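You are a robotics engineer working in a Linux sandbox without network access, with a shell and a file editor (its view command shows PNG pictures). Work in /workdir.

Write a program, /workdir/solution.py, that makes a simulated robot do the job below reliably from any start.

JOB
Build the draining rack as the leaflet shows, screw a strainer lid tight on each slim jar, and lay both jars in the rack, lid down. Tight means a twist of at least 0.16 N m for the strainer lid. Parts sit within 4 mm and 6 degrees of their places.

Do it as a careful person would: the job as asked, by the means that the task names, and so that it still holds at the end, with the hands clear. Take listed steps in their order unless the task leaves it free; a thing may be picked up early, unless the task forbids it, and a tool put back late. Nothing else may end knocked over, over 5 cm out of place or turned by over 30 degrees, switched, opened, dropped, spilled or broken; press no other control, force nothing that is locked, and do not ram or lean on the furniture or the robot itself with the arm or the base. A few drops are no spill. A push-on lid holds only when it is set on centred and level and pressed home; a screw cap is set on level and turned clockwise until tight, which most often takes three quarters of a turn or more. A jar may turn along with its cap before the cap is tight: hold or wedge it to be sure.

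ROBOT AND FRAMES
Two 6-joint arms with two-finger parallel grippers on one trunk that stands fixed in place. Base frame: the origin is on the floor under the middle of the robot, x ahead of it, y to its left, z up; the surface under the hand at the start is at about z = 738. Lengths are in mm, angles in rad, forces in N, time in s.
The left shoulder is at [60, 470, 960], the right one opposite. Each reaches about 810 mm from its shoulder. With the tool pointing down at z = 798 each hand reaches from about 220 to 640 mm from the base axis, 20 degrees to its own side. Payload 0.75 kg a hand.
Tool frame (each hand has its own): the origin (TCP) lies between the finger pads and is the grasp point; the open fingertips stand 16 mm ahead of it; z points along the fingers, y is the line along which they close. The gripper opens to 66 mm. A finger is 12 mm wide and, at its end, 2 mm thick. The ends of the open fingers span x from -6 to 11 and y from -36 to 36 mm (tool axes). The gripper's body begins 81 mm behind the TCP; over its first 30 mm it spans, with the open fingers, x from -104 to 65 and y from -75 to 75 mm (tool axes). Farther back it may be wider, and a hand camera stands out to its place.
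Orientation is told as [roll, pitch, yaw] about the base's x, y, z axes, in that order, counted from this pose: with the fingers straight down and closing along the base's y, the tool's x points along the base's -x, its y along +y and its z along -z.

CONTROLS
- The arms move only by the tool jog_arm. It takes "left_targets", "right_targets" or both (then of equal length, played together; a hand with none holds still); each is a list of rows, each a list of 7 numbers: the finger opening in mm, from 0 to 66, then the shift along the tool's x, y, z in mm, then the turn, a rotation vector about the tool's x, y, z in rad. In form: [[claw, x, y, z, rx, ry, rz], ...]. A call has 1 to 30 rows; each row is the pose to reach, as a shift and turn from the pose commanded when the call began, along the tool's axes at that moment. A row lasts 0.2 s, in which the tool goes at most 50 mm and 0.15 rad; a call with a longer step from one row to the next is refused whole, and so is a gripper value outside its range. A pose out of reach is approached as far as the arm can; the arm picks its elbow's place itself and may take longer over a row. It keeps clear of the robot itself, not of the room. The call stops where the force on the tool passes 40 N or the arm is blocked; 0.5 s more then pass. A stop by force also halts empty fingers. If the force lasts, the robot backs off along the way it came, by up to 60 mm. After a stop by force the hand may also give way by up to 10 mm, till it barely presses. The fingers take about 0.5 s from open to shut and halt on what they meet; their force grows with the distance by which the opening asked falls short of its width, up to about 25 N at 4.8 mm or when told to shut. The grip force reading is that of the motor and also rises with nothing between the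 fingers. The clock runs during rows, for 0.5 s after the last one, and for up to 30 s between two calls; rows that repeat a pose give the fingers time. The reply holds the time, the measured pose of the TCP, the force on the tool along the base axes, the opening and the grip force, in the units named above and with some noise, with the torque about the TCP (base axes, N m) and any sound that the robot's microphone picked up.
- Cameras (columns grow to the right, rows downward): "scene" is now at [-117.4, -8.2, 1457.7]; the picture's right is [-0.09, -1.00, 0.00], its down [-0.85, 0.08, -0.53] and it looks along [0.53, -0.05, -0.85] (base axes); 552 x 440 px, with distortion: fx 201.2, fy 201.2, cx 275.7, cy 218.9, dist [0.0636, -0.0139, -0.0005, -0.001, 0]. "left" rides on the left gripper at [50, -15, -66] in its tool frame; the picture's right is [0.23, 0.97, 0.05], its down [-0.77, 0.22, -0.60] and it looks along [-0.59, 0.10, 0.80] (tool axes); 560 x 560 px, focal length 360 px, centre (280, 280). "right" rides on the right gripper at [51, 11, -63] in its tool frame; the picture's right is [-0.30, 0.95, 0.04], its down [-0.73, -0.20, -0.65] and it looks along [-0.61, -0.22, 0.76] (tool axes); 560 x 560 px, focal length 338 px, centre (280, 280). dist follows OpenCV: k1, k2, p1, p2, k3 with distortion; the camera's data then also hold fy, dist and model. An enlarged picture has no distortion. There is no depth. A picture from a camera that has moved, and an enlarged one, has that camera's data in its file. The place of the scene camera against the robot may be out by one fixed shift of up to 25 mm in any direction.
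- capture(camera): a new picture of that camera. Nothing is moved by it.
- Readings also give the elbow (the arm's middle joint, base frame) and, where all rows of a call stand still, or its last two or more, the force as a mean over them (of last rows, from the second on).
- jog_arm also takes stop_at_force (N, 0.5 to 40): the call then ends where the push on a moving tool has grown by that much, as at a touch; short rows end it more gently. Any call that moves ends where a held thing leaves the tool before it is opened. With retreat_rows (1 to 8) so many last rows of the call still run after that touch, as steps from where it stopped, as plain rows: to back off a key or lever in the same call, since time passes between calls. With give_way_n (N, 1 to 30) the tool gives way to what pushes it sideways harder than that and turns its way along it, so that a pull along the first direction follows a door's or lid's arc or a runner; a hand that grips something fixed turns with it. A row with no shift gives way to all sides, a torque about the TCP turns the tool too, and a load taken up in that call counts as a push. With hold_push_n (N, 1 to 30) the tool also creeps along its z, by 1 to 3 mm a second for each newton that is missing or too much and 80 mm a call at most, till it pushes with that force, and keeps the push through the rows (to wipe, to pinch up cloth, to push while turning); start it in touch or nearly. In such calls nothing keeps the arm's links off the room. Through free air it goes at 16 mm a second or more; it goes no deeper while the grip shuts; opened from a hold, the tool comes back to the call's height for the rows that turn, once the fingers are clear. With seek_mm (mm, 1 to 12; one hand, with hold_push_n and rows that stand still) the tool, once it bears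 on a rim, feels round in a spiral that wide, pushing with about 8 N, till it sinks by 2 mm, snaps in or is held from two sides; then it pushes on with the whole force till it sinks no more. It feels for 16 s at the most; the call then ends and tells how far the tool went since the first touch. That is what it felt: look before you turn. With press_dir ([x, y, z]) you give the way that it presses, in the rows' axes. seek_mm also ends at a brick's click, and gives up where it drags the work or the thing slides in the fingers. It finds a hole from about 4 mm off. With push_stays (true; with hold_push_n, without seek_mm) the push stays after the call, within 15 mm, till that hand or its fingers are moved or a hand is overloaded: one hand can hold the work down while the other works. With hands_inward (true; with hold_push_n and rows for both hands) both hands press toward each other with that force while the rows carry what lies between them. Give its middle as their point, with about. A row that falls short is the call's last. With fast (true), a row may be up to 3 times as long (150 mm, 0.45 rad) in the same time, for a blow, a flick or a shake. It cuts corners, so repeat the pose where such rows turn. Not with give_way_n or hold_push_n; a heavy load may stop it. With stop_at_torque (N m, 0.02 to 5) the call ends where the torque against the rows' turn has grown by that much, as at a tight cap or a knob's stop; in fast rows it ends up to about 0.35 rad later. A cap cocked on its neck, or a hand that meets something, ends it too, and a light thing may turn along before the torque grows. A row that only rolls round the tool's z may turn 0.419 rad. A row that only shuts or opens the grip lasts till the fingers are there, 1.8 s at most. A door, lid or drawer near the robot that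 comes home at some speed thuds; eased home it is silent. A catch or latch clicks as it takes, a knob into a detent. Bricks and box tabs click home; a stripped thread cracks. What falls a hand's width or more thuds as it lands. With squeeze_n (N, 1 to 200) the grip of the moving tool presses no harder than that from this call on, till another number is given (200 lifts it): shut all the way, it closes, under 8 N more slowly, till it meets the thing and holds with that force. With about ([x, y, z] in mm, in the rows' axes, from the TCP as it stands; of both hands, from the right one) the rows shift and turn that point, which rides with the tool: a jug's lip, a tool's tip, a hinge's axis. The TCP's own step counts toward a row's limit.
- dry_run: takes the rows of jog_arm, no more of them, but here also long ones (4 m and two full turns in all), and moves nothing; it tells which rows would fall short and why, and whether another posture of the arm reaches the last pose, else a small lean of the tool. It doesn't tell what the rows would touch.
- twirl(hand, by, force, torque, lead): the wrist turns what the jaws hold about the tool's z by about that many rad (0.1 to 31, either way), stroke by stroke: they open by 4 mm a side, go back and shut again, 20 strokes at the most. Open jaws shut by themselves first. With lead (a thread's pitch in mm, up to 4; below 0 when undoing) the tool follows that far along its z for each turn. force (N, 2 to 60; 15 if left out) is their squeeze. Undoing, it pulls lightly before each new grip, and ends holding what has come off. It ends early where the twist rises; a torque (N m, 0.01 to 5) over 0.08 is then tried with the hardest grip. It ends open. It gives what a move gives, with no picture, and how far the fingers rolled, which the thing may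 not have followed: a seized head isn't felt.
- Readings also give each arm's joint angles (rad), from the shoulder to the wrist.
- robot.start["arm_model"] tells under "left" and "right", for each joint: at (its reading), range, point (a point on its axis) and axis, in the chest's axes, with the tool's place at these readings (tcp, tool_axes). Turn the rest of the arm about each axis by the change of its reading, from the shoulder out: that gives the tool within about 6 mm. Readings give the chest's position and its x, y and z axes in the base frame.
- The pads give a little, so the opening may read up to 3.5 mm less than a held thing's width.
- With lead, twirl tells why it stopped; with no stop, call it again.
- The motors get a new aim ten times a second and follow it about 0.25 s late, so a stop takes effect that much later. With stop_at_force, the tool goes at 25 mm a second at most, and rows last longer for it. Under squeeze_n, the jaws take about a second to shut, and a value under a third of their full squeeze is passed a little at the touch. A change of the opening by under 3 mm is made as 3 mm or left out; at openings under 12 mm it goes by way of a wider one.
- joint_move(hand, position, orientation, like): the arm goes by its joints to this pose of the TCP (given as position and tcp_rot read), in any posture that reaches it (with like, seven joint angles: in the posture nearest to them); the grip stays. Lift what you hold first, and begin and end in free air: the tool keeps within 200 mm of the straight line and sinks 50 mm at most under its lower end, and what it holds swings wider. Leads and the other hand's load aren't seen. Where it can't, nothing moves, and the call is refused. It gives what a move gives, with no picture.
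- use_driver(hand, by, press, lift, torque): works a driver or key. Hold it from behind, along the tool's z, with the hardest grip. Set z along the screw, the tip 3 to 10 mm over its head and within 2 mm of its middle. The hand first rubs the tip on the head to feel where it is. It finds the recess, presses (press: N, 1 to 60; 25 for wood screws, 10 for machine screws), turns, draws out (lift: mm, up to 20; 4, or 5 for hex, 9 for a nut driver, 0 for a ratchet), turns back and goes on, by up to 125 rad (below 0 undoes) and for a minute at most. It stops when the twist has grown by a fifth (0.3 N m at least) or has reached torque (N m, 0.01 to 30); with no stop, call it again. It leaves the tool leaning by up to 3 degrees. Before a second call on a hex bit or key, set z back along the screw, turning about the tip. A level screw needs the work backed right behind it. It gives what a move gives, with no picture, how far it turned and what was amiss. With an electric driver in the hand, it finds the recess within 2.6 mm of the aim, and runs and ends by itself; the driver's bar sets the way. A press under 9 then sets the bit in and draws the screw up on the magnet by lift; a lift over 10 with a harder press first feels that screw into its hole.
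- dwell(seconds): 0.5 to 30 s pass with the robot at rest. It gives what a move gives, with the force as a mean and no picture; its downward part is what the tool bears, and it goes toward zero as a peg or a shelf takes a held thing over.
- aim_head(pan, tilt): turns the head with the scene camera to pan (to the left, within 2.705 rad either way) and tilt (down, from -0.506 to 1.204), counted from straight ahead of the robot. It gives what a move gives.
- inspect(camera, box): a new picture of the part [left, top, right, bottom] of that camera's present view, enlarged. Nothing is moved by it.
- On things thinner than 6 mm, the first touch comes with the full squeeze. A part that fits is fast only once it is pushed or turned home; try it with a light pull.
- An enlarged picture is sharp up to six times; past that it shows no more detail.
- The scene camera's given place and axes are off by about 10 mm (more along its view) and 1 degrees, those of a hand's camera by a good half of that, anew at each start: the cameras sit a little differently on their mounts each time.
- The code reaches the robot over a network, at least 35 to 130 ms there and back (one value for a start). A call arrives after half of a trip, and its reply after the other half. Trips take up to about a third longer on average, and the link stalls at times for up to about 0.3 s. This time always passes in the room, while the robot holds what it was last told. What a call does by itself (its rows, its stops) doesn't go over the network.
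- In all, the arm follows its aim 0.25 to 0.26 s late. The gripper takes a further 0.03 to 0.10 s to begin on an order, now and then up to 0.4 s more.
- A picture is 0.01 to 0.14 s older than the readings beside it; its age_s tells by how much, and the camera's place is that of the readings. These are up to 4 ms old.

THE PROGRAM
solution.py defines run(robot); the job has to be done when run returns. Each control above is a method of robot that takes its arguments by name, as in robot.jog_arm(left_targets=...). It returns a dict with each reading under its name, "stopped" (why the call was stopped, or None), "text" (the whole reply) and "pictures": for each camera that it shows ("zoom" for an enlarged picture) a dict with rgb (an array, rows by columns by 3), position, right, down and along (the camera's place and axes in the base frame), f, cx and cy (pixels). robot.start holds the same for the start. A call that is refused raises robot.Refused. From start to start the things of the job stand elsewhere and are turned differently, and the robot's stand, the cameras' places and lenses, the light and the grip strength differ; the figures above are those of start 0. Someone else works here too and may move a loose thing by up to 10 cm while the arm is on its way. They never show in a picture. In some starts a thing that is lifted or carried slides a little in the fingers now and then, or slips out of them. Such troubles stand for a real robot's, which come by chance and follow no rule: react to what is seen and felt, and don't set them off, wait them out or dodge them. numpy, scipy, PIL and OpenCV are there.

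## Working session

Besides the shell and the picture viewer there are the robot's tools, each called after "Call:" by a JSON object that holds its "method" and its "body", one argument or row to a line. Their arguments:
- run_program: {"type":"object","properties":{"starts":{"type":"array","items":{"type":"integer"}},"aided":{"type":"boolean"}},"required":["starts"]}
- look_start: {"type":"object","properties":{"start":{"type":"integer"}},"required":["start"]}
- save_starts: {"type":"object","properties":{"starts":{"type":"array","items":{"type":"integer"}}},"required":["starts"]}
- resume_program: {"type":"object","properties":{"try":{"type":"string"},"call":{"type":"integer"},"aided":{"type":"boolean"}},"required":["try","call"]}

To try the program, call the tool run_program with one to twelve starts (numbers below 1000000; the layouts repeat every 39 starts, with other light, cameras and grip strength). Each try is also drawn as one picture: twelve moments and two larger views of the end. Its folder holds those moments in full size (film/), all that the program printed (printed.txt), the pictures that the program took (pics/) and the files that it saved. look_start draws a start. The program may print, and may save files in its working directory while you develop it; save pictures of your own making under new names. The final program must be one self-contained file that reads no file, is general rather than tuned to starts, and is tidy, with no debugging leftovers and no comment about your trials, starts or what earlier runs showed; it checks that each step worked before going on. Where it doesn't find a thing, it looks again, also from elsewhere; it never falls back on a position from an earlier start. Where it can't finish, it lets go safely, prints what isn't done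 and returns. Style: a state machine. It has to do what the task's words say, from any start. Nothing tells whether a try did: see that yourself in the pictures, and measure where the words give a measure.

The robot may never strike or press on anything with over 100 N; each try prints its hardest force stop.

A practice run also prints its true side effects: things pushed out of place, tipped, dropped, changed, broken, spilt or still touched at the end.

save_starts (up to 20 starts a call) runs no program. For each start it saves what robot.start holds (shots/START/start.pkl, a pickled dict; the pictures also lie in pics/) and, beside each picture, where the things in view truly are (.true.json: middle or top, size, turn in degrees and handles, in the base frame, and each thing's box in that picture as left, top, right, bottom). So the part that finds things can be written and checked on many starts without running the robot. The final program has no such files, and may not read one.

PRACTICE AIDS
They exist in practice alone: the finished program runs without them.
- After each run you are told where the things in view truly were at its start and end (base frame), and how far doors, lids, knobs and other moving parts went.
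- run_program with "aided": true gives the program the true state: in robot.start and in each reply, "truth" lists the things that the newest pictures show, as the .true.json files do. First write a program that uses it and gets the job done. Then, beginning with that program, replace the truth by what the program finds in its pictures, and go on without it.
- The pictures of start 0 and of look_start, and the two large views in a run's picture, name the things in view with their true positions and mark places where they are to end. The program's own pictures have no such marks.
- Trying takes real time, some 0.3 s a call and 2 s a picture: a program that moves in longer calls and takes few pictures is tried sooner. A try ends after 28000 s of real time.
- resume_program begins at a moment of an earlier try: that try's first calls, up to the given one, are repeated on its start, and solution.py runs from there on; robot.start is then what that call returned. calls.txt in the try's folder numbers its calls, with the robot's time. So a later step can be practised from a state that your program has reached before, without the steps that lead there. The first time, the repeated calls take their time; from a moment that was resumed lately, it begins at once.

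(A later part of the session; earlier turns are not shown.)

```bash
cd /workdir && cat src/60_scene.py src/70_handling.py
```

```text
# ---------------------------------------------------------------- looking at the work

HEAD_TILT = 0.9
AMPLE = 30.0
COUNTS = {'lid': 2, 'jar': 2, 'rail': 3, 'base': 1, 'side': 2, 'rail board': 1, 'jar board': 1}
RESTING = {'lid': doubt((2, 2, 4), (0.7, 0.7, 0)), 'jar': doubt((2, 2, 4), (0.2, 0.2, 0)), 'rail': doubt((2, 2, 5), (0, 2, 3)),
           'base': doubt((2, 2, 0.2), (0.1, 0.1, 3)), 'side': doubt((2, 2, 2), (0.3, 1, 1.5)),
           'closed jar': doubt((2, 2, 2), (0.5, 0.5, 0)),
           'rail board': doubt((3, 3, 0.5), (0.1, 0.1, 3)), 'jar board': doubt((3, 3, 0.5), (0.1, 0.1, 3))}
SLIDING = doubt(4, 5)
CLEAREST = ('base', 'lid', 'rail', 'side', 'closed jar', 'jar', 'jar board', 'rail board')


def most_central(views, thing):
    return min(views, key=lambda view: norm(view.pixels(apply(inverse(view.camera.place), thing.at)) - view.size / 2))


class Scene:
    """The arms, the cameras and the things, with the means to look at them."""

    def __init__(self, robot):
        self.robot, self.belief = robot, Belief()
        self.left, self.right = self.arms = [Arm(robot, self.belief, hand) for hand in ('left', 'right')]
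        self.table = Node(self.belief, None, shift(z=740), doubt((0, 0, 10), 0))
        self.head = self.lens = None
        self.things = []
        self.missing = [Thing(self.belief, kind) for kind, count in COUNTS.items() for _ in range(count)]

    def aim_head(self):
        self.robot.aim_head(pan=0.0, tilt=HEAD_TILT)
        self.robot.dwell(seconds=1.0)
        self.lens = self.robot.capture(camera='scene')['pictures']['scene']
        self.head = Node(self.belief, None, View(self.lens).told, doubt((12, 12, 18), 1.0))

    def lose(self, thing):
        self.things.remove(thing)
        self.missing.append(thing)

    def all(self, *kinds):
        return [thing for thing in self.things if thing.kind in kinds]

    @property
    def base(self):
        return self.all('base')[0]

    def held(self, thing):
        return thing in (self.left.load, self.right.load)

    def slack(self, thing):
        """How far a thing may have slid in the fingers or been nudged where it lies."""
        return SLIDING * [1, 1, 1, 1, 1, thing.kind not in ROUND] if self.held(thing) else 2.5 * RESTING[thing.kind]

    def other(self, arm):
        return self.left if arm is self.right else self.right

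    def picture(self, arm, points=None, margin=15.0):
        """An enlarged picture round these points, by an arm's camera or (arm None) by the head's."""
        name, camera = (arm.hand, arm.camera) if arm else ('scene', self.head)
        lens = (arm or self).lens
        size = np.array(lens['rgb'].shape[1::-1], float)
        pixels = np.array([(0, 0), size])
        if points is not None:
            seen = apply(inverse(camera.place), points)
            depth = np.maximum(seen[:, 2:], 20.0)
            flat = np.vstack([seen[:, :2] / depth + s * margin / depth for s in (-1, 1)])
            if lens.get('dist') is not None:
                r2 = (flat ** 2).sum(axis=1, keepdims=True)
                flat = flat * (1 + lens['dist'][0] * r2 + lens['dist'][1] * r2 ** 2)
            pixels = np.clip(flat * lens['f'] + [lens['cx'], lens['cy']], 0, size)
        half = size / 2 * np.clip((np.ptp(pixels, axis=0) / size).max(), 1 / 3 if arm else 1 / 6, 1)
        middle = np.clip((pixels.min(axis=0) + pixels.max(axis=0)) / 2, half, size - half)
        reply = self.robot.inspect(camera=name, box=np.round(np.r_[middle - half, middle + half]).astype(int).tolist())
        view = View(reply['pictures']['zoom'])
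        view.arm, view.camera = arm, camera
        if arm:
            view.q = backward(arm.hand, view.told @ inverse(arm.mount))
            arm.tool.moved_to(view.q)
        return self.situate(view)

    def situate(self, view):
        """Notes where a view's camera now stands over the table, and which parts of the robot may hide things."""
        solids = [(PLATFORM, np.eye(4))]
        for arm in self.arms:
            solids += arm.fingers() if arm is view.arm else arm.limbs()
        view.place = inverse(self.table.place) @ view.camera.place
        view.robot = [(shape, inverse(view.camera.place) @ T) for shape, T in solids]
        return view

    def match(self, view, thing, slack=np.zeros(6), sighted=None):
        """Seeks a thing's outline near its expected place, from which it may have strayed by `slack`."""
        guess, spread = sighted or self.belief.relative(thing, view.camera)
        back = inverse(view.camera.place)
        screens = self.situate(view).robot + [(other.shape, back @ other.place) for other in self.things if other is not thing]
        return Match(view, thing.shape, guess, spread + np.diag(slack ** 2), screens)

    def accept(self, match, thing, least=0.5):
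        """Takes a match in as a measurement if it is a good one."""
        good = match.quality >= least and match.surprise < 6
        if good:
            self.belief.absorb(thing, match.view.camera, match.guess, match.information, match.pull)
        return good

    def fit(self, view, thing, slack=None):
        """Measures a thing in a picture; with a slack, it is also sought where it may have slid to."""
        match = self.match(view, thing)
        if slack is not None and match.quality < 0.75 and not match.hidden:
            wider = self.match(view, thing, slack)
            if wider.quality > max(match.quality + 0.18, 0.6) and not wider.hidden:
                thing.loosen(slack)
                match = wider
        return self.accept(match, thing)

    def look(self, arm, *things, margin=15.0):
        """One picture of these things; tells for each whether it was seen."""
        view = self.picture(arm, np.vstack([thing.corners for thing in things]), margin)
        return [self.fit(view, thing, self.slack(thing)) for thing in things]

    def overview(self):
        """The head camera's pictures of the whole work place."""
        z = self.table.at[2]
        return [self.picture(None, np.array([(250, y - 200, z), (250, y + 200, z), (720, y, z + 110)]), 0)
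                for y in (-40, -370, 290)]

    def discover(self, kind, views):
        """Seeks the things of a kind that are not yet known; tells whether all are known now."""
        missing = [thing for thing in self.missing if thing.kind == kind]
        if not missing:
            return True
        for view in views:
            camera = view.arm.tool.place_at(view.q) @ view.camera.T if view.arm else self.head.place
            view.place = inverse(self.table.place) @ camera
        known = [(thing.kind, inverse(self.table.place) @ thing.place) for thing in self.things]
        spots = SPOTS
        if 'board' in kind:
            carried = np.mean([thing.at for thing in self.all(kind.split()[0])], axis=0)
            spots = SPOTS[np.linalg.norm(SPOTS[:, :2] - carried[:2], axis=1) < 140]
        for thing, sighting in zip(missing, sightings(views, kind, len(missing), known, spots)):
            thing.put(self.table, sighting.T, RESTING[kind])
            self.missing.remove(thing)
            self.things.append(thing)
        found = [thing for thing in missing if thing in self.things]
        for thing, seen in [(thing, inverse(self.head.place) @ thing.place) for thing in found]:
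            if not any(view.arm for view in views):
                spread = np.diag(doubt(3, (0.5, 0.5, 2 * (kind not in ROUND))) ** 2)
                thing.loosen(doubt((40, 40, 0), 0))
                self.accept(self.match(most_central(views, thing), thing, sighted=(seen, spread)), thing, 0.4)
        return found == missing

    def take_stock(self, views):
        """Looks whether the things still lie where they were; one that does not is missing from now on."""
        for thing in sorted(self.things, key=lambda thing: CLEAREST.index(thing.kind)):
            if self.held(thing):
                continue
            match = self.match(most_central(views, thing), thing, RESTING[thing.kind] / 3)
            if match.quality < 0.45 and not match.hidden and not self.look(None, thing, margin=30)[0]:
                self.lose(thing)

    def find_fingers(self, arm):
        """Measures how the camera sits on the hand by the outline of the fingers."""
        shape = moved(FINGERS[-1], shift(y=-arm.width / 2)) + moved(FINGERS[1], shift(y=arm.width / 2))
        view = self.picture(arm)
        guess, spread = self.belief.relative(arm.tool, arm.camera)
        match = Match(view, shape, guess, spread)
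        if match.quality > 0.7:
            self.belief.absorb(arm.tool, arm.camera, guess, 4 * match.information, 4 * match.pull)
        return match.quality > 0.7

    def gaps(self, points, arm=None, but=()):
        """For each point the distance, up to an ample one, to the things, the fixtures and the other arm."""
        solids = [(solid, np.eye(4)) for solid in PLATFORM + LEAFLET_ZONE]
        for thing in self.things:
            if thing not in but and thing.parent is not (arm and arm.tool):
                solids += zip(thing.shape, repeat(thing.place))
        for other in self.arms:
            if arm and other is not arm and other not in but:
                solids += [(solid, T) for shape, T in other.limbs() for solid in shape]
        gaps = np.full(points.shape[:-1], AMPLE)
        for solid, T in solids:
            near = np.linalg.norm(points - apply(T, solid.centre), axis=-1) < solid.radius + AMPLE
            if near.any():
                gaps[near] = np.minimum(gaps[near], solid.gaps(T, points[near]))
        return gaps

    def room(self, arm, T, width=None, but=(), loaded=True):
        """How far the arm keeps from everything, the table included, when the tool has this pose."""
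        points = arm.points(T, width, loaded)
        return min(self.gaps(points, arm, but).min(), points[:, 2].min() - self.table.at[2] + 10)

    def passable(self, arm, poses, width=None, but=(), margin=1.0):
        """How many of these tool poses the arm can take one after the other."""
        before = arm.tool.motor_angles(poses[0])
        for count, T in enumerate(poses):
            q = arm.tool.motor_angles(T)
            if joint_room(q) < 0.07 * margin or np.abs(q - before).max() > 1.5 or self.room(arm, T, width, but) < 4 * margin:
                return count
            before = q
        return len(poses)

    def travel(self, arm, T, speed=35.0):
        """Takes the tool to a pose: straight up as far as needed, across by the joints, and straight down."""
        start, best = arm.place, None
        wanted = min(AMPLE, self.room(arm, start), self.room(arm, T)) - 3
        for rise in (0, 40, 80, 120, 170, 230):
            top = min(start[2, 3], T[2, 3]) + rise
            high = [within_reach(arm.hand, shift(z=top - end[2, 3]) @ end) if top > end[2, 3] else end for end in (start, T)]
            across = arm.swing_path(*[arm.tool.motor_angles(end) for end in high], speed)
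            least = min(self.room(arm, place) for place in [high[0]] + [arm.tool.place_at(q) for q in across])
            if best is None or least > best[0] + 2:
                best = least, arm.line_path(start, high[0], 25.0) + across + arm.line_path(high[1], T, 25.0)
            if least >= (AMPLE - 3 if rise else max(wanted, 8)):
                break
        if best[0] < min(wanted, 5):
            raise Trouble('there is no free way for the %s hand' % arm.hand)
        arm.follow(best[1])

    def park(self, arm):
        sign = SIDE_SIGN[arm.hand]
        T = pose(rot_z(0.5 * sign) @ DOWN, (290, -470 * sign, self.table.at[2] + 270))
        if arm.miss(T) > 25:
            self.travel(arm, T, 45.0)
        arm.anchor()

    def viewpoint(self, arm, target, bearing, slope, distance):
        """The tool's pose from which its camera looks down at a target along this bearing."""
        sight = rot_z(bearing) @ rot_y(slope) @ EX
        R = rot_z(bearing) @ rot_y(slope - 65 * DEG) @ DOWN
        return within_reach(arm.hand, pose(R, target - distance * sight - R @ arm.mount[:3, 3]))

    def watch(self, arm, target, bearing, slope):
        """Brings a hand to where its camera sees the other one's work, as near as is safe."""
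        arm.claw = 0.0 if arm.load else FULL_OPEN
        for distance in range(240, 400, 20):
            T = self.viewpoint(arm, target, bearing, slope, distance)
            if arm.room(T) > 0 and self.room(arm, T @ shift(z=15), FULL_OPEN) > 28:
                return self.travel(arm, T, 45.0)

    def go_round(self, arm, target, stands, height=270.0):
        """Looks at a place from several sides, which also teaches the arm's errors; gives the views."""
        views = []
        for aside, slope in stands:
            bearing = heading(target - SHOULDERS[arm.hand]) + aside * SIDE_SIGN[arm.hand]
            self.travel(arm, self.viewpoint(arm, target, bearing, slope * DEG, height / np.sin(slope * DEG)), 45.0)
            views.append(self.picture(arm))
            self.review(views[-1:], self.things)
        return views

    def review(self, views, things):
        """Fits things in views that a hand has taken while nothing was moved."""
        for view in views:
            tool, now = view.arm.tool, view.arm.tool.q
            tool.moved_to(view.q)
            for thing in sorted(things, key=lambda thing: CLEAREST.index(thing.kind)):
                if norm(thing.at - view.camera.at) < 520 and 'board' not in thing.kind:
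                    self.fit(view, thing)
            tool.moved_to(now)


# ---------------------------------------------------------------- taking and setting down

ON_TABLE = doubt((1, 1, 0.05), (0.03, 0.03, 0.5))


def from_above(point, closing, lean=0.0, depth=0.0):
    """A grip with the fingers down, closing along a heading; `point` lies `depth` ahead of the tool's origin."""
    return pose(rot_z(closing - np.pi / 2) @ DOWN @ rot_y(lean), point) @ shift(x=-3, z=-depth)


def backed_off(T, distance):
    """The tool drawn back along its fingers, and lifted a little if they are level."""
    return shift(z=distance * max(0.5 + T[2, 2], 0)) @ T @ shift(z=-distance)


def flat(T):
    """A pose on the table as x, y and yaw."""
    return np.r_[T[:2, 3], heading(T[:3, 0])]


def standing(x, y, yaw=0.0, z=0.0):
    return pose(rot_z(yaw), (x, y, z))


def best_of(options, complaint):
    """What follows the score in the option with the highest one."""
    if not options:
        raise Trouble(complaint)
    return max(options, key=lambda option: option[0])[1:]


class Workplace(Scene):
    """A scene in which the hands take, carry and let go of things."""

    def confirm(self, thing, *cameras):
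        """Makes sure that a thing is where it is thought to be, and sharpens that."""
        if not any([self.look(camera, thing)[0] for camera in cameras]):
            raise Trouble('the %s is not where it was' % thing.kind)

    def close_in(self, arm, thing, grip, opening, back, helper=None):
        """Brings the open fingers round a thing; `grip` is the tool's pose in its frame."""
        arm.claw = FULL_OPEN
        self.travel(arm, backed_off(thing.place @ grip, back))
        thing.loosen(RESTING[thing.kind] / 3)
        self.confirm(thing, helper, arm)
        arm.claw = opening
        for distance in (back - 15, 0):
            arm.reach(backed_off(thing.place @ grip, distance), 10.0, 1.5, 1)
            self.confirm(thing, helper, arm)
        if arm.miss(thing.place @ grip) > 1.2:
            arm.reach(thing.place @ grip, 4.0, 1.2, 2)

    def shut(self, arm, thing, width):
        arm.grip(0.0)
        if not arm.grips(width):
            raise Trouble('the fingers did not close on the %s' % thing.kind)

    def pick_up(self, arm, thing, rise):
        """Shuts the fingers on a thing, lifts it and sees how it sits in them."""
        self.shut(arm, thing, WIDTHS[thing.kind])
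        arm.take_over(thing)
        arm.line(within_reach(arm.hand, shift(z=rise) @ arm.place), 6.0, free=False)
        thing.loosen(doubt(1.5, 2))
        self.confirm(thing, None, arm)

    def measure(self, cameras, load, *targets):
        """Looks at a held thing and at the things that are to take it."""
        load.loosen(doubt(0.3, 0.4))
        for target in targets:
            target.loosen(RESTING[target.kind] / 8)
        seen = False
        for camera in cameras:
            view = self.picture(camera, load.corners, 35.0)
            for target in targets:
                self.fit(view, target)
            seen |= self.fit(view, load, self.slack(load))
        if not seen:
            raise Trouble('the %s is not where the hand should have it' % load.kind)

    def set_down(self, arm, T):
        """Stands the held thing at a place, turned whichever way suits the arm."""
        options = []
        for spin in np.arange(0, 360, 12) * DEG:
            goal = arm.bringing(T @ pose(rot_z(spin)))
            if min(arm.room(goal), arm.room(backed_off(goal, 70))) > 0.07:
                room = min(self.room(arm, backed_off(goal, way), FULL_OPEN, loaded=False) for way in (0, 30, 60))
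                options.append((min(room, 15) - 3 * norm(to_twist(inverse(arm.place) @ goal)[3:]), T @ pose(rot_z(spin))))
        T, = best_of(options, 'the %s cannot be set down there' % arm.load.kind)
        self.travel(arm, arm.bringing(shift(z=8) @ T))
        self.measure((None, arm), arm.load)
        arm.line(arm.bringing(shift(z=-2) @ T), 3.0, free=False)

    def let_go(self, arm, opening, back=0.0, up=0.0, onto=None):
        """Opens the fingers and draws them back, or up, past the sides of what they held."""
        if arm.load:
            arm.load.hand_over(onto or self.table)
            arm.load.loosen(doubt(1, 1))
            arm.load = None
        arm.grip(opening)
        across = arm.place[:3, 1]
        clear = shift(*up * unit(EZ - across[2] * across)) @ backed_off(arm.place, back)
        arm.line(within_reach(arm.hand, clear), 10.0, free=False)

    def disengage(self, arm, release):
        """Gets a hand clear of whatever it was at; it keeps its load unless told to release it."""
        arm.note(self.robot.dwell(seconds=0.5))
        if arm.load and not arm.grips(WIDTHS[arm.load.kind]):
            self.lose(arm.load)
            arm.load = None
        if arm.load and not release:
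            arm.line(within_reach(arm.hand, shift(z=AMPLE - max(self.room(arm, arm.place), 0)) @ arm.place), 5.0, free=False)
        elif arm.load or self.room(arm, arm.place) < 20:
            self.let_go(arm, min(max(arm.width, arm.claw) + 12, FULL_OPEN), 60)
        arm.anchor()
```

```bash
cd /workdir && cat src/72_base.py src/74_sides.py src/76_rails.py
```

```text
# ---------------------------------------------------------------- drawing the base to where both hands reach it

RACK_PLACE = np.array([297.0, -50.0, np.pi / 2])
BASE_EDGE = np.array([complex(x, y) for x in range(-110, 111, 22) for y in range(-85, 86, 17)
                      if abs(x) == 110 or abs(y) == 85] + [complex(x, -97) for x in (-30, 0, 30)])
Hold = namedtuple('Hold', 'point closing width lever')  # `lever` is the torque it bears per unit of the base's drag
BASE_HOLDS = ([Hold(complex(x, y), 0, 26.0, 40.0) for x in (-97, 97) for y in (-52, 0, 52)]
              + [Hold(complex(x, y), np.pi / 2, 3.0, 18.0) for x in (-55, 0, 55) for y in (-83.5, 83.5) if x or y > 0]
              + [Hold(-89.5j, np.pi / 2, 15.0, 25.0)])
FRICTION_RADIUS = 75.0


def base_is_placed(base):
    x, y, yaw = flat(base.place) - RACK_PLACE
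    return -20 < x < 12 and abs(y) < 25 and abs(wrap(yaw)) < 6 * DEG


class SlidePlan:
    """From every place of the base, the cheapest way to the rack's place: clear of things, with few and easy grips."""
    CELL, FIRST, SHAPE = np.array([15, 15, 7.5 * DEG]), np.array([-1, -9, 0]), (24, 24, 48)
    NEW_GRIP = 120.0

    def __init__(self, scene, base, grips):
        cells = np.indices(self.SHAPE).reshape(3, -1).T
        self.places = RACK_PLACE + (cells + self.FIRST) * self.CELL
        self.grips = [None] + grips
        middles, spins, count = self.places[:, :2] @ [1, 1j], np.exp(1j * self.places[:, 2]), len(cells)
        floor = np.stack(np.meshgrid(np.arange(0, 900, 4), np.arange(-500, 500, 4), scene.table.at[2] + [5, RIM_TOP],
                                     indexing='ij'), axis=-1)
        free = np.where(floor[..., 0] > 230, scene.gaps(floor, but=[base]), AMPLE).min(axis=-1)
        edge = (middles[:, None] + spins[:, None] * BASE_EDGE + 2 + 502j) / 4
        crowding = 6 * np.maximum(1 - free[edge.real.astype(int), edge.imag.astype(int)].min(axis=1) / 26, 0) ** 2
        links = []
        for layer, (arm, hold) in list(enumerate(self.grips))[1:]:
            spots = middles + spins * hold.point
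            reach = np.abs(spots - complex(*SHOULDERS[arm.hand][:2]))
            usable = (reach < 625) & (spots.real > 255) & (crowding < 9)
            for tall in scene.all('jar', 'side'):
                usable &= np.abs(spots - complex(*tall.at[:2])) > 100
            here = np.flatnonzero(usable)
            strain = 1 + crowding ** 2 + crowding + np.maximum(reach - 580, 0) / 40
            links.append((here, layer * count + here, np.full(len(here), self.NEW_GRIP)))
            for step in np.indices((3, 3, 3)).reshape(3, -1).T[:13] - 1:
                there = np.ravel_multi_index((cells[here] + step).T, self.SHAPE, mode=('clip', 'clip', 'wrap'))
                move, angle = complex(*(step * self.CELL)[:2]), step[2] * self.CELL[2]
                length = np.hypot(abs(move), FRICTION_RADIUS * angle)
                offset = spins[here] * np.exp(0.5j * angle) * hold.point
                lever = (FRICTION_RADIUS ** 2 * angle - (offset.conj() * move).imag) / length
                cost = length * (strain[here] + (lever / hold.lever) ** 2)
                valid = usable[there] & (cells[there] - cells[here] == step)[:, :2].all(axis=1)
                links.append((layer * count + here[valid], layer * count + there[valid], cost[valid]))
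        starts, ends, costs = map(np.concatenate, zip(*links))
        graph = csr_matrix((costs, (starts, ends)), shape=(len(self.grips) * count,) * 2)
        self.onward = dijkstra(graph, directed=False, indices=self.cell(RACK_PLACE), return_predecessors=True)[1]

    def cell(self, place):
        index = np.round((place - RACK_PLACE) / self.CELL).astype(int) - self.FIRST
        return np.ravel_multi_index(index, self.SHAPE, mode=('clip', 'clip', 'wrap'))

    def leg(self, place):
        """The next arm and hold, and the places through which they take the base."""
        node, count, route = self.onward[self.cell(place)], len(self.places), []
        if node < 0:
            raise Trouble('no hand gets at the base')
        arm, hold = self.grips[node // count]
        while node >= count:
            route.append(self.places[node % count])
            node = self.onward[node]
        route = np.array([place] + route[1:])
        route[:, 2] = np.unwrap(route[:, 2])
        route[1:-1] = (route[:-2] + route[1:-1] + route[2:]) / 3
        return arm, hold, route


def next_slide(scene, base):
    """An arm, its hold on the base, the hand's pose there, and the route as far as it gets with that."""
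    grips = list(product(scene.arms, BASE_HOLDS))
    while grips:
        arm, hold, route = SlidePlan(scene, base, grips).leg(flat(base.place))
        options = []
        for lean, roll in product((0, -0.17, 0.17, -0.35, 0.35), (0, np.pi)):
            grip = from_above((hold.point.real, hold.point.imag, 9 + 4 * abs(lean)), hold.closing + roll, lean, 16)
            poses = [base.place @ grip @ shift(z=-55)] + [scene.table.place @ standing(*place) @ grip for place in route]
            options.append((scene.passable(arm, poses, hold.width + 16, [base]) - 1, grip))
        count, grip = max(options, key=lambda option: option[0])
        if count >= min(len(route), 4):
            return arm, hold, grip, route[:count]
        grips.remove((arm, hold))
    raise Trouble('no hand gets at the base')


def draw_base(scene):
    base = scene.base
    for arm in scene.arms:
        scene.park(arm)
    arm, hold, grip, route = next_slide(scene, base)
    scene.close_in(arm, base, grip, hold.width + 16, 55)
    scene.shut(arm, base, hold.width)
    for stretch in np.array_split(route[1:], (len(route) + 2) // 3) + [route[-1:]]:
        held = standing(*flat(inverse(base.place) @ arm.place @ inverse(grip)), 1.0) @ grip
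        poses = [arm.place] + [scene.table.place @ standing(*place) @ held for place in stretch]
        if angle_between(held[:3, 1], grip[:3, 1]) > 22 * DEG or scene.passable(arm, poses, None, [base], 0) < len(poses):
            break
        arm.follow([arm.tool.motor_angles(blend(A, B, share)) for A, B in zip(poses, poses[1:]) for share in (0.33, 0.67, 1)],
                   free=False)
        base.put(scene.table, standing(*flat(arm.place @ inverse(held))), doubt((5, 5, 0.7), (0.4, 0.4, 3)))
        if not any([scene.look(camera, base, margin=30)[0] for camera in (None, arm)]):
            raise Trouble('the base did not follow the hand')
    scene.let_go(arm, hold.width + 20, 50)
    base.put(scene.table, standing(*flat(base.place)), 2 * ON_TABLE)
    scene.confirm(base, None)


# ---------------------------------------------------------------- standing the sides in their slots

SIDE_HOLDS = ((25, 46), (32, 58), (0, 42), (38, 72), (38, 82), (-20, 36), (57, 82), (-54, 30))
SLOTS = (-SLOT_X, SLOT_X)
SLOT_DEPTH = SLOT_TOP - TRAY_FLOOR
FOOT = np.array([(0, 64.0, 0), (0, -64.0, 0)])


def foot_offsets(side, base, slot):
    """How far the foot's corners, first the one under the high end, are from their places in a slot."""
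    return apply(inverse(base.place) @ side.place, FOOT) - FOOT - (slot, 0, TRAY_FLOOR)


def outward_lean(side, base, slot):
    return np.arcsin(side.place[:3, 2] @ base.place[:3, 0]) * np.sign(slot)


def slotted(scene):
    """For each slot the side that stands in it, or None."""
    base = scene.base
    return {slot: next((side for side in scene.all('side') if np.abs(foot_offsets(side, base, slot)).max() < 2.8
                        and abs(outward_lean(side, base, slot)) < 5.5 * DEG), None) for slot in SLOTS}


def side_pose(slot, height=0.0, inset=0.0, tilt=0.0, across=0.0):
    """A side's pose on the base, leaning a little inward, by the place of the foot corner under its high end."""
    R = rot_y(-np.sign(slot) * DEG) @ rot_x(-tilt * DEG)
    return pose(R, (slot + across, 64 - inset, TRAY_FLOOR + height)) @ shift(y=-64)


def next_slot(scene):
    return next(slot for slot, side in slotted(scene).items() if not side or side is scene.right.load)


def side_grip(scene, sides, slot):
    """The side, and the grip on it, that leave the fingers most room."""
    arm, options = scene.right, []
    for side, (rank, (y, z)), roll in product(sides, enumerate(SIDE_HOLDS), (0, np.pi)):
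        for lean in (0, -0.2, 0.2):
            grip = from_above((0, y, z), roll, lean, 16)
            if min(arm.room(T @ grip @ shift(z=-70)) for T in (side.place, scene.base.place @ side_pose(slot))) > 0.07:
                room = scene.room(arm, side.place @ grip, 15, [side])
                options.append((min(room, 4) - 0.4 * rank - 0.1 * roll - abs(lean), side, grip))
                break
    return best_of(options, 'the hand does not get at a side')


def take_side(scene):
    scene.park(scene.left)
    loose = [side for side in scene.all('side') if side not in slotted(scene).values()]
    side, grip = side_grip(scene, loose, next_slot(scene))
    scene.close_in(scene.right, side, grip, 15, 70)
    scene.pick_up(scene.right, side, 35)


def slot_side(scene):
    """Lets one foot corner find the slot, slides it to the slot's end and tips the side down."""
    arm, base, side, slot = scene.right, scene.base, scene.right.load, next_slot(scene)

    def move(*place, push=0.0):
        arm.line(arm.bringing(base.place @ side_pose(slot, *place)), 3.0, free=False, push=-push * EZ)
        scene.measure((scene.left, None, arm), side, base)
        return foot_offsets(side, base, slot)

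    scene.travel(arm, arm.bringing(base.place @ side_pose(slot, SLOT_DEPTH + 15, 8, 7)))
    scene.watch(scene.left, apply(base.place, (slot, 0, 45)), -90 * DEG, 40 * DEG)
    scene.measure((scene.left, None, arm), side, base)
    corner = move(SLOT_DEPTH + 4, 8, 7)[0]
    for attempt in range(6):
        corner = move(3, 8, 7, -0.5 * attempt * np.sign(corner[0]))[0]
        if corner[2] < SLOT_DEPTH - 3 and abs(corner[0]) < 2.5:
            break
    else:
        raise Trouble('the side does not find its slot')
    move(0.5, 1, 6)
    feet = move(0, 0, 0, push=3)
    for attempt in range(4):
        if feet[:, 2].max() < 1.8:
            break
        feet = move(0, (1 + attempt) * (1 if feet[0, 2] > feet[1, 2] else -1), 0, push=4)
    if slotted(scene)[slot] is not side:
        raise Trouble('the side does not go down into its slot')
    leave_side(scene, side, slot)


def leave_side(scene, side, slot):
    arm, base = scene.right, scene.base
    for push in (10, 0):
        arm.line(arm.bringing(base.place @ side_pose(slot)), 3.0, free=False, push=-push * EZ)
    scene.let_go(arm, 24, 70, onto=base)
    side.loosen(doubt(0.5, (0.3, 2, 0.3)))
    scene.measure((scene.left, None, arm), side, base)


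def splayed(scene):
    """The slots whose sides lean outward so far that the rails' end caps would land on them."""
    return [slot for slot, side in slotted(scene).items() if outward_lean(side, scene.base, slot) > 1.3 * DEG]


def right_side(scene):
    slot = splayed(scene)[0]
    scene.park(scene.left)
    side, grip = side_grip(scene, [slotted(scene)[slot]], slot)
    scene.close_in(scene.right, side, grip, 20, 70)
    scene.pick_up(scene.right, side, 0)
    leave_side(scene, side, slot)


# ---------------------------------------------------------------- laying the rails into the notches

RAIL_LEANS = np.array([0, -10, 10, -20, 20, -30, 30]) * DEG


def rail_seat(scene, notch):
    """The pose of a rail that lies in this notch of both sides as they stand."""
    y, z = NOTCHES[notch]
    a, b = [apply(side.place, (0, y, z - 0.3)) for side in slotted(scene).values()]
    return frame((a + b) / 2, EZ, np.cross(EZ, b - a))


def rail_offsets(scene, rail, notch):
    """How far the rail's ends are from their places in a notch."""
    ends = np.array([(-SLOT_X, 0, 0), (SLOT_X, 0, 0)])
    found = apply(inverse(rail_seat(scene, notch)) @ rail.place, ends)
    return found[np.argsort(found[:, 0])] - ends


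def notched(scene):
    """For each notch, from the lowest up, the rail that lies in it, or None."""
    return [next((rail for rail in scene.all('rail') if (np.abs(rail_offsets(scene, rail, notch)) < (8, 2.5, 2.2)).all()), None)
            for notch in range(len(NOTCHES))]


def take_rail(scene):
    arm, options = scene.left, []
    scene.park(scene.right)
    loose = [rail for rail in scene.all('rail') if rail not in notched(scene)]
    for rail, lean, roll in product(loose, RAIL_LEANS, (-np.pi / 2, np.pi / 2)):
        level = frame(rail.at, EZ, np.cross(EZ, rail.place[:3, 0]))
        T = level @ pose(rot_x(lean)) @ from_above((0, 0, 0), roll, 0, 6)
        ease = min(arm.room(T), arm.room(T @ shift(z=-55)))
        if ease > 0.07:
            room = scene.room(arm, T, 24, [rail])
            options.append((min(room, 5) + 8 * min(ease, 0.25) - 3 * abs(lean) + 0.2 * T[1, 0], rail, inverse(rail.place) @ T))
    rail, grip = best_of(options, 'the hand does not get at a rail')
    scene.close_in(arm, rail, grip, 24, 55)
    scene.pick_up(arm, rail, 30)


def lay_rail(scene):
    arm, base, rail, options = scene.left, scene.base, scene.left.load, []
    notch = next(k for k, lying in enumerate(notched(scene)) if lying in (None, rail))
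    scene.park(scene.right)
    scene.look(None, base, *scene.all('side'))
    for spin, flip in product(np.arange(0, 360, 8) * DEG, (0, np.pi)):
        lie = pose(rot_z(flip) @ rot_x(spin))
        T = arm.bringing(rail_seat(scene, notch) @ shift(z=25) @ lie)
        if T[2, 2] < -0.8 and arm.room(T) > 0.07:
            options.append((min(scene.room(arm, T), 5) + 20 * min(arm.room(T), 0.25) - 10 * T[2, 2] + 0.2 * T[1, 0], lie))
    lie, = best_of(options, 'the hand does not get at the notches')

    def goal(height, aside=(0, 0)):
        seat = rail_seat(scene, notch)
        centring = np.clip(apply(inverse(seat), base.at)[0], -1.5, 1.5)
        return arm.bringing(seat @ shift(centring + aside[0], aside[1], height) @ lie)

    def measure():
        scene.measure((scene.right, None, arm), rail, base, *scene.all('side'))
        return rail_offsets(scene, rail, notch)

    scene.travel(arm, goal(35))
    scene.watch(scene.right, apply(rail_seat(scene, notch), (-30, 0, 0)), 105 * DEG, 35 * DEG)
    for height in (22, 14):
        measure()
        arm.reach(goal(height), 4.0, tries=2)
    off = measure()
    for attempt in range(4):
        arm.line(goal(-1.5, -attempt * np.clip(off.mean(axis=0)[:2], -1, 1)), 3.0, free=False)
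        off = measure()
        if notched(scene)[notch] is rail:
            break
    else:
        raise Trouble('the rail does not go down into its notches')
    arm.line(goal(-0.5), 3.0, free=False)
    scene.let_go(arm, 22, 50, onto=base)
    measure()
```

```bash
cd /workdir && cat src/78_jars.py src/90_job.py dev/harness.py
```

```text
# ---------------------------------------------------------------- screwing the lids on

HOLD_HEIGHT = 77.0
STATIONS = [(x, y) for x in range(440, 490, 8) for y in range(-85, -10, 8)]
STROKE = 140 * DEG
RISING, FIRM, TIGHT = 0.115, 0.26, 0.36  # torque readings (N m), which include up to 0.08 of the wrist's friction


def from_beside(bearing, pitch, height):
    """A grip round an upright axis, the hand pointing along a bearing and pitched down, its camera below."""
    return pose(rot_z(bearing) @ rot_y(pitch - np.pi / 2) @ DOWN, (0, 0, height))


STEADYING = from_beside(-90 * DEG, 2.5 * DEG, HOLD_HEIGHT) @ shift(z=-2)


def upright(thing):
    """A frame that stands like a round thing and is not turned."""
    return frame(thing.at, thing.place[:3, 2], EY)


def standing_room(scene, jar, T):
    return scene.gaps(apply(T, CLOUDS[jar.kind]), but=[jar]).min()


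def station_merit(scene, jar, T):
    """How well the left hand can hold a jar that stands there while the right one turns over it."""
    if scene.right.room(T @ from_above((0, 0, 150), np.pi / 2)) < 0.03 or scene.left.room(T @ STEADYING) < 0.05:
        return -np.inf
    rooms = [scene.room(scene.left, T @ STEADYING @ shift(z=-back), FULL_OPEN, [jar, scene.right]) for back in (0, 12)]
    return min(*rooms, standing_room(scene, jar, T), 16)


def stationed(scene):
    """The open jars that stand where they can be closed."""
    return [jar for jar in scene.all('jar') if station_merit(scene, jar, upright(jar)) > 4]


def round_grips(scene, arm, thing, T, pitches, height, back):
    """Rated grips on a round thing that stands upright in the frame T."""
    options = []
    for (rank, pitch), bearing in product(enumerate(pitches), np.arange(0, 360, 12) * DEG):
        grip = T @ from_beside(bearing, pitch * DEG, height)
        ease = min(arm.room(grip), arm.room(backed_off(grip, back)))
        if ease > 0.07:
            room = min(scene.room(arm, backed_off(grip, way), FULL_OPEN, [thing], False) for way in (0, back / 2))
            aside = abs(wrap(bearing - heading(T[:3, 3] - SHOULDERS[arm.hand])))
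            options.append((min(room, 12) + 12 * min(ease, 0.25) - 1.5 * rank - aside, thing, inverse(thing.place) @ grip))
    return options


def best_round_grip(scene, things, *manner):
    options = [option for thing in things for option in round_grips(scene, scene.right, thing, upright(thing), *manner)]
    return best_of(options, 'the hand does not get at a %s' % things[0].kind)


def take_jar(scene):
    scene.park(scene.left)
    jar, grip = best_round_grip(scene, scene.all('jar'), (70, 60, 80, 50), HOLD_HEIGHT, 70)
    scene.close_in(scene.right, jar, grip, FULL_OPEN, 70)
    scene.pick_up(scene.right, jar, 12)


def stand_jar(scene):
    places = [scene.table.place @ shift(x, y) for x, y in STATIONS]
    options = [(station_merit(scene, scene.right.load, T) - norm(T[:3, 3] - SHOULDERS['right']) / 20, T) for T in places]
    scene.set_down(scene.right, *best_of(options, 'there is no place to close a jar'))
    scene.let_go(scene.right, FULL_OPEN, 70)


def hold_jar(scene):
    arm, jar = scene.left, stationed(scene)[0]
    scene.watch(scene.right, jar.at + 60 * EZ, 75 * DEG, 45 * DEG)
    scene.close_in(arm, jar, inverse(jar.place) @ upright(jar) @ STEADYING, FULL_OPEN, 55, scene.right)
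    scene.shut(arm, jar, WIDTHS['jar'])
    jar.loosen(doubt((1.5, 1.5, 0.1), (0.3, 0.3, 0)))
    scene.confirm(jar, scene.right, None)
    arm.take_over(jar)


def sits_on(lid, jar):
    T = inverse(jar.place) @ lid.place
    return norm(T[:2, 3]) < 4 and LID_TIGHT - 4 < T[2, 3] < LID_LOOSE + 2.5 and T[2, 2] > np.cos(5 * DEG)


def take_lid(scene):
    begun = [lid for lid in scene.all('lid') if sits_on(lid, scene.left.load)]
    lid, grip = best_round_grip(scene, begun or scene.all('lid'), (90,), 18.5, 50)
    scene.close_in(scene.right, lid, grip @ shift(x=-3), FULL_OPEN, 50)
    scene.pick_up(scene.right, lid, 0 if begun else 30)


def over_jar(scene, height, roll, aside=(0, 0)):
    """The right tool's pose that has the lid at a height over the held jar's bottom, with this roll of the wrist."""
    arm, over = scene.right, scene.left.load.place @ shift(*aside, height)
    return arm.bringing(over @ pose(rot_z(arm.tool.motor_angles(arm.bringing(over))[5] - roll)))


def set_lid(scene):
    arm, lid, cameras = scene.right, scene.right.load, (scene.left, None, scene.right)
    scene.travel(arm, over_jar(scene, JAR_HEIGHT + 20, -STROKE))
    scene.measure(cameras, lid)
    for aside in ((0, 0), (2, 0), (-1, 1.7), (-1, -1.7)):
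        arm.reach(over_jar(scene, JAR_HEIGHT + 6, -STROKE, aside), 4.0, tries=2)
        scene.measure(cameras, lid)
        arm.line(over_jar(scene, LID_LOOSE - 0.5, -STROKE, aside), 2.0, free=False, push=-2 * EZ)
        scene.measure(cameras, lid)
        if sits_on(lid, scene.left.load):
            return
    raise Trouble('the lid does not go onto the neck')


def grip_lid_anew(scene):
    """Opens the fingers, rolls the wrist back for another stroke and shuts them again."""
    arm, lid = scene.right, scene.right.load
    height = apply(inverse(scene.left.load.place), lid.at)[2]
    way_back = [over_jar(scene, height, roll) for roll in np.linspace(arm.tool.q[5], -STROKE, 36)]
    arm.line(way_back[0], 25.0, free=False)
    arm.grip(FULL_OPEN)
    arm.follow([arm.tool.motor_angles(T) for T in way_back], free=False)
    scene.shut(arm, lid, WIDTHS['lid'])
    lid.loosen(doubt(1.5, 0.5))
    scene.measure((scene.left, arm), lid)


def screw_lid(scene):
    """Turns the lid clockwise step by step, in short steps once the twist rises, until it is tight."""
    arm, lid, jar = scene.right, scene.right.load, scene.left.load
    twists, turned = [0.0], 0.0
    while twists[-1] < TIGHT and sum(twist > FIRM for twist in twists) < 5:
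        if turned > 1300 * DEG:
            raise Trouble('the lid does not get tight')
        if arm.tool.q[5] > STROKE:
            grip_lid_anew(scene)
        step = (5 if twists[-1] > RISING or max(twists) > 0.2 else 20) * DEG
        arm.line(over_jar(scene, LID_TIGHT + 1, arm.tool.q[5] + step), 25.0, free=False, push=-2 * EZ)
        twists.append(arm.reply['right_torque'][2])
        turned += step
    arm.line(over_jar(scene, LID_TIGHT, arm.tool.q[5] - 2 * DEG), 25.0, free=False)
    jar.loosen(doubt((2, 2, 0), 0))
    scene.measure((scene.left, None, arm), lid)
    if apply(inverse(jar.place), lid.at)[2] > LID_TIGHT + 3:
        raise Trouble('the lid jams before it is down')
    join(scene, jar, lid)


def join(scene, jar, lid):
    """Makes one thing of a jar and its lid; the right hand keeps the first one, the left hand the second."""
    keeper = scene.left if scene.all('closed jar') else scene.right
    scene.things.remove(lid)
    jar.kind = 'closed jar'
    jar.put(keeper.tool, inverse(keeper.place) @ lid.place @ shift(z=-LID_TIGHT), doubt(1, (0.7, 0.7, 0)))
    keeper.load, scene.other(keeper).load = jar, None
    scene.let_go(scene.other(keeper), FULL_OPEN, 50)


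# ---------------------------------------------------------------- laying the jars in the rack

BAYS = (BAY_X, -BAY_X)
SIDEWAYS = ((2.5, 10, 18), HOLD_HEIGHT, 55)
JAR_AXIS = np.array([(0, 0, 20.0), (0, 0, 105.0)])


def bay_pose(bay):
    """A closed jar's pose on the base: lying on the upper two rails, its lid against the rings of the lowest."""
    R = rot_x(135 * DEG)
    low, middle = [R.T @ (bay, y, z + TRAY_FLOOR) for y, z in NOTCHES[:2]]
    return pose(R) @ shift(bay, middle[1] + ROD_RADIUS + JAR_RADIUS, low[2] - RING_RADIUS - LID_TIGHT - LID_HEIGHT)


def bay_offsets(jar, base, bay):
    """How far two points of the jar's axis are from their places in a bay."""
    return apply(inverse(base.place @ bay_pose(bay)) @ jar.place, JAR_AXIS) - JAR_AXIS


def bedded(scene):
    """For each bay the jar that lies in it, or None."""
    return {bay: next((jar for jar in scene.all('closed jar') if np.abs(bay_offsets(jar, scene.base, bay)).max() < 4), None)
            for bay in BAYS}


def put_jar_aside(scene):
    """Stands the first closed jar where the right hand can later take it from the side."""
    arm, jar, options = scene.right, scene.right.load, []
    for x, y in product((310, 340, 370), (-230, -260, -290)):
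        T = scene.table.place @ shift(x, y)
        merit = max([option[0] for option in round_grips(scene, arm, jar, T, *SIDEWAYS)], default=-np.inf)
        options.append((merit + standing_room(scene, jar, T) - norm(T[:3, 3] - jar.at) / 50, T))
    scene.set_down(arm, *best_of(options, 'there is no place to put the jar aside'))
    scene.let_go(arm, FULL_OPEN, 40)


def take_closed_jar(scene):
    scene.park(scene.left)
    standing_jars = [jar for jar in scene.all('closed jar') if jar not in bedded(scene).values()]
    jar, grip = best_round_grip(scene, standing_jars, *SIDEWAYS)
    scene.close_in(scene.right, jar, grip @ shift(z=-2), FULL_OPEN, 55)
    scene.pick_up(scene.right, jar, 15)


def lay_jar(scene):
    arm, options = scene.left if scene.left.load else scene.right, []
    helper, jar, base = scene.other(arm), arm.load, scene.base
    free = [bay for bay, lying in bedded(scene).items() if lying in (None, jar)]
    scene.park(helper)
    for (rank, bay), spin in product(enumerate(free), np.arange(0, 360, 3) * DEG):
        lie = bay_pose(bay) @ pose(rot_z(spin))
        T = arm.bringing(base.place @ lie)
        ease = min(arm.room(T), arm.room(shift(z=40) @ T))
        if T[2, 2] < -0.3 and ease > 0:
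            options.append((min(scene.room(arm, T, FULL_OPEN, loaded=False), 6) + 30 * min(ease, 0.1) - 5 * rank, bay, lie))
    bay, lie = best_of(options, 'the hand does not get at the bays')

    def move(height, step):
        arm.line(arm.bringing(base.place @ shift(z=height) @ lie), step, free=False)
        scene.measure((helper, None, arm), jar, base)
        return bay_offsets(jar, base, bay)

    scene.travel(arm, arm.bringing(base.place @ shift(z=35) @ lie), 25.0)
    scene.watch(helper, apply(base.place @ lie, JAR_AXIS[1]), 95 * DEG * SIDE_SIGN[helper.hand], 40 * DEG)
    jar.loosen(doubt(1.5, 2))
    scene.measure((helper, None, arm), jar, base)
    for height in (18, 8, -1):
        move(height, 3.0)
    if bedded(scene)[bay] is not jar:
        raise Trouble('the jar does not go down into its bay')
    scene.let_go(arm, FULL_OPEN, up=70, onto=base)
    scene.measure((helper, None, arm), jar, base)


# ---------------------------------------------------------------- the job as a state machine

WORK = {step.__name__: step for step in (draw_base, take_side, slot_side, right_side, take_rail, lay_rail, take_jar, stand_jar,
                                         hold_jar, take_lid, set_lid, screw_lid, put_jar_aside, take_closed_jar, lay_jar)}
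MOST_TROUBLES = 5


class Job:
    def __init__(self, robot):
        self.robot, self.scene = robot, Workplace(robot)
        self.troubles = 0

    def survey(self):
        scene = self.scene
        for arm in scene.arms:
            arm.anchor()
            scene.park(arm)
        scene.aim_head()
        views = scene.overview()
        for kind in ('lid', 'jar', 'rail', 'base'):
            scene.discover(kind, views)
        for arm, kinds in ((scene.left, ['rail']), (scene.right, ['lid', 'jar'])):
            scene.park(scene.other(arm))
            scene.find_fingers(arm)
            scene.go_round(arm, scene.all('base')[0].at, ((0, 52), (-0.7, 44), (0.7, 58)))
            scene.go_round(arm, np.mean([thing.at for thing in scene.all(*kinds)], axis=0), ((1.7, 65), (0, 62), (-1.7, 65)))
        for kind in ('rail board', 'jar board'):
            scene.discover(kind, views)
        middle = np.mean([thing.at for thing in scene.all('lid', 'jar')], axis=0)
        for board in scene.all('jar board'):
            if apply(inverse(board.place), middle)[0] > 0:
                board.T = board.T @ pose(rot_z(np.pi))
            middle = apply(board.place, (92, 0, 45))
        close = scene.go_round(scene.right, middle, ((-1, 60), (0.7, 55), (-0.2, 62)), 230.0)
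        scene.discover('side', close + views[1:2])
        scene.review(close, scene.all('side'))
        return 'check'

    def check(self):
        scene = self.scene
        scene.take_stock(scene.overview())
        return 'search' if scene.missing else 'decide'

    def search(self):
        scene = self.scene
        for arm in scene.arms[::-1]:
            scene.park(arm)
        views = scene.overview()
        for kind in CLEAREST:
            scene.discover(kind, views)
        if any('board' not in thing.kind for thing in scene.missing):
            raise Trouble('not found: ' + ', '.join(thing.kind for thing in scene.missing))
        return 'decide'

    def decide(self):
        scene = self.scene
        closed = scene.all('closed jar')
        if scene.right.load:
            return {'side': 'slot_side', 'jar': 'stand_jar',
                    'lid': 'hold_jar' if not scene.left.load else 'screw_lid' if sits_on(scene.right.load, scene.left.load) else 'set_lid',
                    'closed jar': 'lay_jar' if len(closed) == 2 else 'put_jar_aside'}[scene.right.load.kind]
        if scene.left.load:
            return {'rail': 'lay_rail', 'jar': 'take_lid', 'closed jar': 'lay_jar'}[scene.left.load.kind]
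        if not any(slotted(scene).values()) and not base_is_placed(scene.base):
            return 'draw_base'
        if not all(slotted(scene).values()):
            return 'take_side'
        if not all(notched(scene)):
            return 'right_side' if splayed(scene) else 'take_rail'
        if len(closed) < 2:
            return 'hold_jar' if stationed(scene) else 'take_jar'
        if not all(bedded(scene).values()):
            return 'take_closed_jar'
        for arm in scene.arms:
            scene.park(arm)
        return 'done'

    def recover(self):
        scene = self.scene
        lid = scene.right.load
        scene.disengage(scene.right, lid in scene.all('lid') and any(sits_on(lid, jar) for jar in scene.all('jar')))
        scene.disengage(scene.left, scene.left.load in scene.all('jar'))
        return 'check'

    def run(self, state='survey'):
        while state != 'done':
            state = self.step(state)

    def step(self, state):
        try:
            if state not in WORK:
                return getattr(self, state)()
            WORK[state](self.scene)
            return 'decide' if any(arm.load for arm in self.scene.arms) else 'check'
        except (Trouble, self.robot.Refused) as trouble:
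            print('%s: %s' % (state, trouble))
            self.troubles += 1
            return 'recover' if self.troubles < MOST_TROUBLES else 'done'


def run(robot):
    Job(robot).run()

# ======== dev harness
import pickle, time, os, traceback
np.set_printoptions(precision=2,suppress=True,linewidth=200)
class Dev:
    n=0; state=''; truth=[]; view=None; im=None; t0=time.time(); t=0; quiet=False
class Spy:
    def __init__(s,robot): s._r=robot; s.start=robot.start; s.Refused=robot.Refused; Dev.truth=robot.start.get('truth') or []; os.makedirs('ov',exist_ok=True); record('start',{},robot.start)
    def __getattr__(s,name):
        f=getattr(s._r,name)
        def g(**kw):
            try: r=f(**kw)
            except s.Refused as e: log('REFUSED',name,e); record(name,kw,str(e)); raise
            record(name,kw,r); Dev.n+=1; Dev.t=r.get('t',Dev.t)
            if r.get('truth') and kw.get('camera')=='scene': watch_truth(r['truth'])
            if r.get('stopped'): log('STOPPED',r['stopped'])
            for l in r['text'].split('\n'):
                if not l.startswith(('t:','left_','right_','chest','head','taken','stopped')) and 'joints allow' not in l and 'times; it has' not in l: log('TEXT',l)
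            return r
        return g
def watch_truth(truth):
    old=list(Dev.truth);new=[]
    pairs=sorted((norm(np.subtract(t['centre'],o['centre']))+.3*abs(t['tilt']-o['tilt']),i,j) for i,t in enumerate(truth) for j,o in enumerate(old) if t['name']==o['name'] and t['name'] in NAMES)
    ui,uj=set(),set()
    for d,i,j in pairs:
        if i in ui or j in uj: continue
        ui.add(i);uj.add(j);t=truth[i]
        if d>2.5:
            sc=Dev.job.scene;k=NAMES[t['name']];tag='MOVED'
            for arm in sc.arms:
                L=arm.load
                if L and (L.kind==k or L.kind=='closed jar' and k in('jar','lid')):
                    c=apply(L.place,HULLS[k].centre+[0,0,LID_TIGHT*(L.kind!=k and k=='lid')]);e=t['centre']-c
                    tag='carried' if norm(e)<6 else 'SLID %s'%e.round(0)
            if k=='base' and Dev.state=='draw_base' and min(a.claw for a in sc.arms)==0: tag='carried'
            log(tag,k,old[j]['centre'],'->',t['centre'],t['yaw'],t['tilt']);old[j]=t
    Dev.truth=old+[t for i,t in enumerate(truth) if i not in ui and t['name'] in NAMES]
_print=print
def print(*a):
    _print(*a)
    if not getattr(Dev,'offline',0): log('PRINT',*a)
def log(*a):
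    with open('log.txt','a') as f: _print(f'[{Dev.n} {Dev.t:.0f}s/{time.time()-Dev.t0:.0f}]',*a,file=f)
def tw(T): return to_twist(T)/[1,1,1,DEG,DEG,DEG]
_Match=Match
class Match(_Match):
    def __init__(s,view,shape,guess,spread,others=()):
        s.surprise=0
        _Match.__init__(s,view,shape,guess,spread,others)
        if Dev.quiet: return
        if Dev.view is not view: Dev.view=view; Dev.im=np.ascontiguousarray((255*(view.rgb[:,:,::-1]/255)**0.7).astype(np.uint8))
        o=s.outline; sup=s.support if s.quality else np.zeros(len(o))
        for u,w in zip(view.pixels(apply(s.T,o.points)),sup): cv2.circle(Dev.im,tuple(int(round(x*16)) for x in u),12,(0,255,255) if w>.4 else (0,0,255),-1,cv2.LINE_AA,4)
        arm=getattr(view,'arm',None)
        cv2.imwrite(f'ov/{Dev.n:04d}.jpg',Dev.im[::-1,::-1] if arm else Dev.im)
        kind=[k for k in SHAPES if SHAPES[k][0] is shape[0]]
        log('  match',arm.hand if arm else 'scene',*kind,f'n={len(o)} q={s.quality:.2f} s={s.surprise:.1f}',tw(inverse(guess)@s.T))
NAMES={'rack base':'base','rack side':'side','rack rail':'rail','slim jar':'jar','strainer lid':'lid','jar board':'jar board','rail board':'rail board'}
def true_pose(t):
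    k=NAMES[t['name']];R=rot_z(t['yaw']*DEG);foot=t['centre'][:2]+t['foot_top_z'][:1]
    if k=='base': return pose(R,foot)@shift(y=6)
    if k=='rail': return pose(R@rot_z(np.pi/2),t['centre'])
    return pose(R if k not in('jar','lid') else np.eye(3),foot)
def from_truth(sc):
    tz=[t for t in Dev.truth if t['name']=='rack base'][0]['foot_top_z'][0]
    for t in Dev.truth:
        if t['name'] in NAMES:
            k=NAMES[t['name']]
            sc.add(k,shift(z=-tz)@true_pose(t),{'rail':doubt((8,8,3),(0,2,2)),'jar':doubt((8,8,.5),(.1,.1,0)),'lid':doubt((8,8,.5),(.2,.2,0))}.get(k,doubt((8,8,.5),(.1,.1,2))))
def compare(sc,*things):
    for th in things or sc.things:
        c=apply(th.place,HULLS[th.kind].centre)
        ts=[t for t in Dev.truth if NAMES.get(t['name'])==th.kind]
        if ts:
            t=min(ts,key=lambda t:norm(c-t['centre']));log('  truth',th.kind,t['centre'],t['yaw'],t['tilt'],'est-true',c-t['centre'],round(heading(th.place[:3,0])/DEG,1))

def record(name,kw,r):
    if getattr(Dev,'offline',0): return
    if isinstance(r,dict) and r.get('pictures'): r=dict(r,pictures={k:dict(p,rgb=cv2.imencode('.png',p['rgb'])[1]) for k,p in r['pictures'].items()})
    with open('rec.pkl','ab') as f: pickle.dump((name,kw,r),f)
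class _P(pickle.Pickler):
    def persistent_id(s,o):
        if isinstance(o,type) and globals().get(o.__name__) is o: return 'c',o.__name__
        if type(o) is Spy: return 'r',0
        if type(o) is list:
            for k,v in SHAPES.items():
                if v is o: return 's',k
class _U(pickle.Unpickler):
    def persistent_load(s,p): return globals()[p[1]] if p[0]=='c' else s.robot if p[0]=='r' else SHAPES[p[1]]
RESUME=None;STOP=None
_step=Job.step
def step(job,state):
    Dev.state=state
    if state!='decide': log('STATE',state)
    if not os.path.exists(f'job{Dev.n}.pkl'):
        with open(f'job{Dev.n}.pkl','wb') as f: _P(f).dump((job,state))
    if state==STOP: return 'done'
    return _step(job,state)
Job.step=step
def run(robot):
    robot=Spy(robot)
    if RESUME:
        u=_U(open('/workdir/runs/%s/job%d.pkl'%RESUME,'rb'));u.robot=robot;job,state=u.load();Dev.n=RESUME[1]
    else: job,state=Job(robot),'survey'
    Dev.job=job
    try: job.run(state)
    except Exception: log(traceback.format_exc());print('EXC',traceback.format_exc()[-200:])
    compare(job.scene)
    for th in job.scene.things: log('END',th.kind,th.at,round(heading(th.place[:3,0])/DEG,1))

def logged(name,fmt):
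    f=globals()[name]
    def g(*a,**k):
        r=f(*a,**k)
        if traceback.extract_stack(limit=2)[0].name in ('move','measure'): log(name.upper(),*fmt(r,*a))
        return r
    globals()[name]=g
logged('foot_offsets',lambda r,*a:(r.ravel(),'lean %.1f'%(outward_lean(*a)/DEG)))
logged('rail_offsets',lambda r,sc,rail,n:(r.ravel(),'in base',apply(inverse(sc.base.place),rail.at),[round(outward_lean(s,sc.base,k)/DEG,1).item() for k,s in slotted(sc).items()]))
logged('bay_offsets',lambda r,*a:(r.ravel(),))
_over=over_jar
def over_jar(scene,*a):
    if traceback.extract_stack(limit=2)[0].name in ('set_lid','screw_lid'):
        arm=scene.right;off=inverse(scene.left.load.place)@arm.load.place
        log('LID',off[:3,3],off[:2,2]/DEG,'M',arm.reply['right_torque'][2],arm.reply['left_torque'][2],'q6 %.0f'%(arm.tool.q[5]/DEG),arm.width)
    return _over(scene,*a)
_lose=Scene.lose
def lose(s,t): log('LOST',t.kind,t.at);_lose(s,t)
Scene.lose=lose
```

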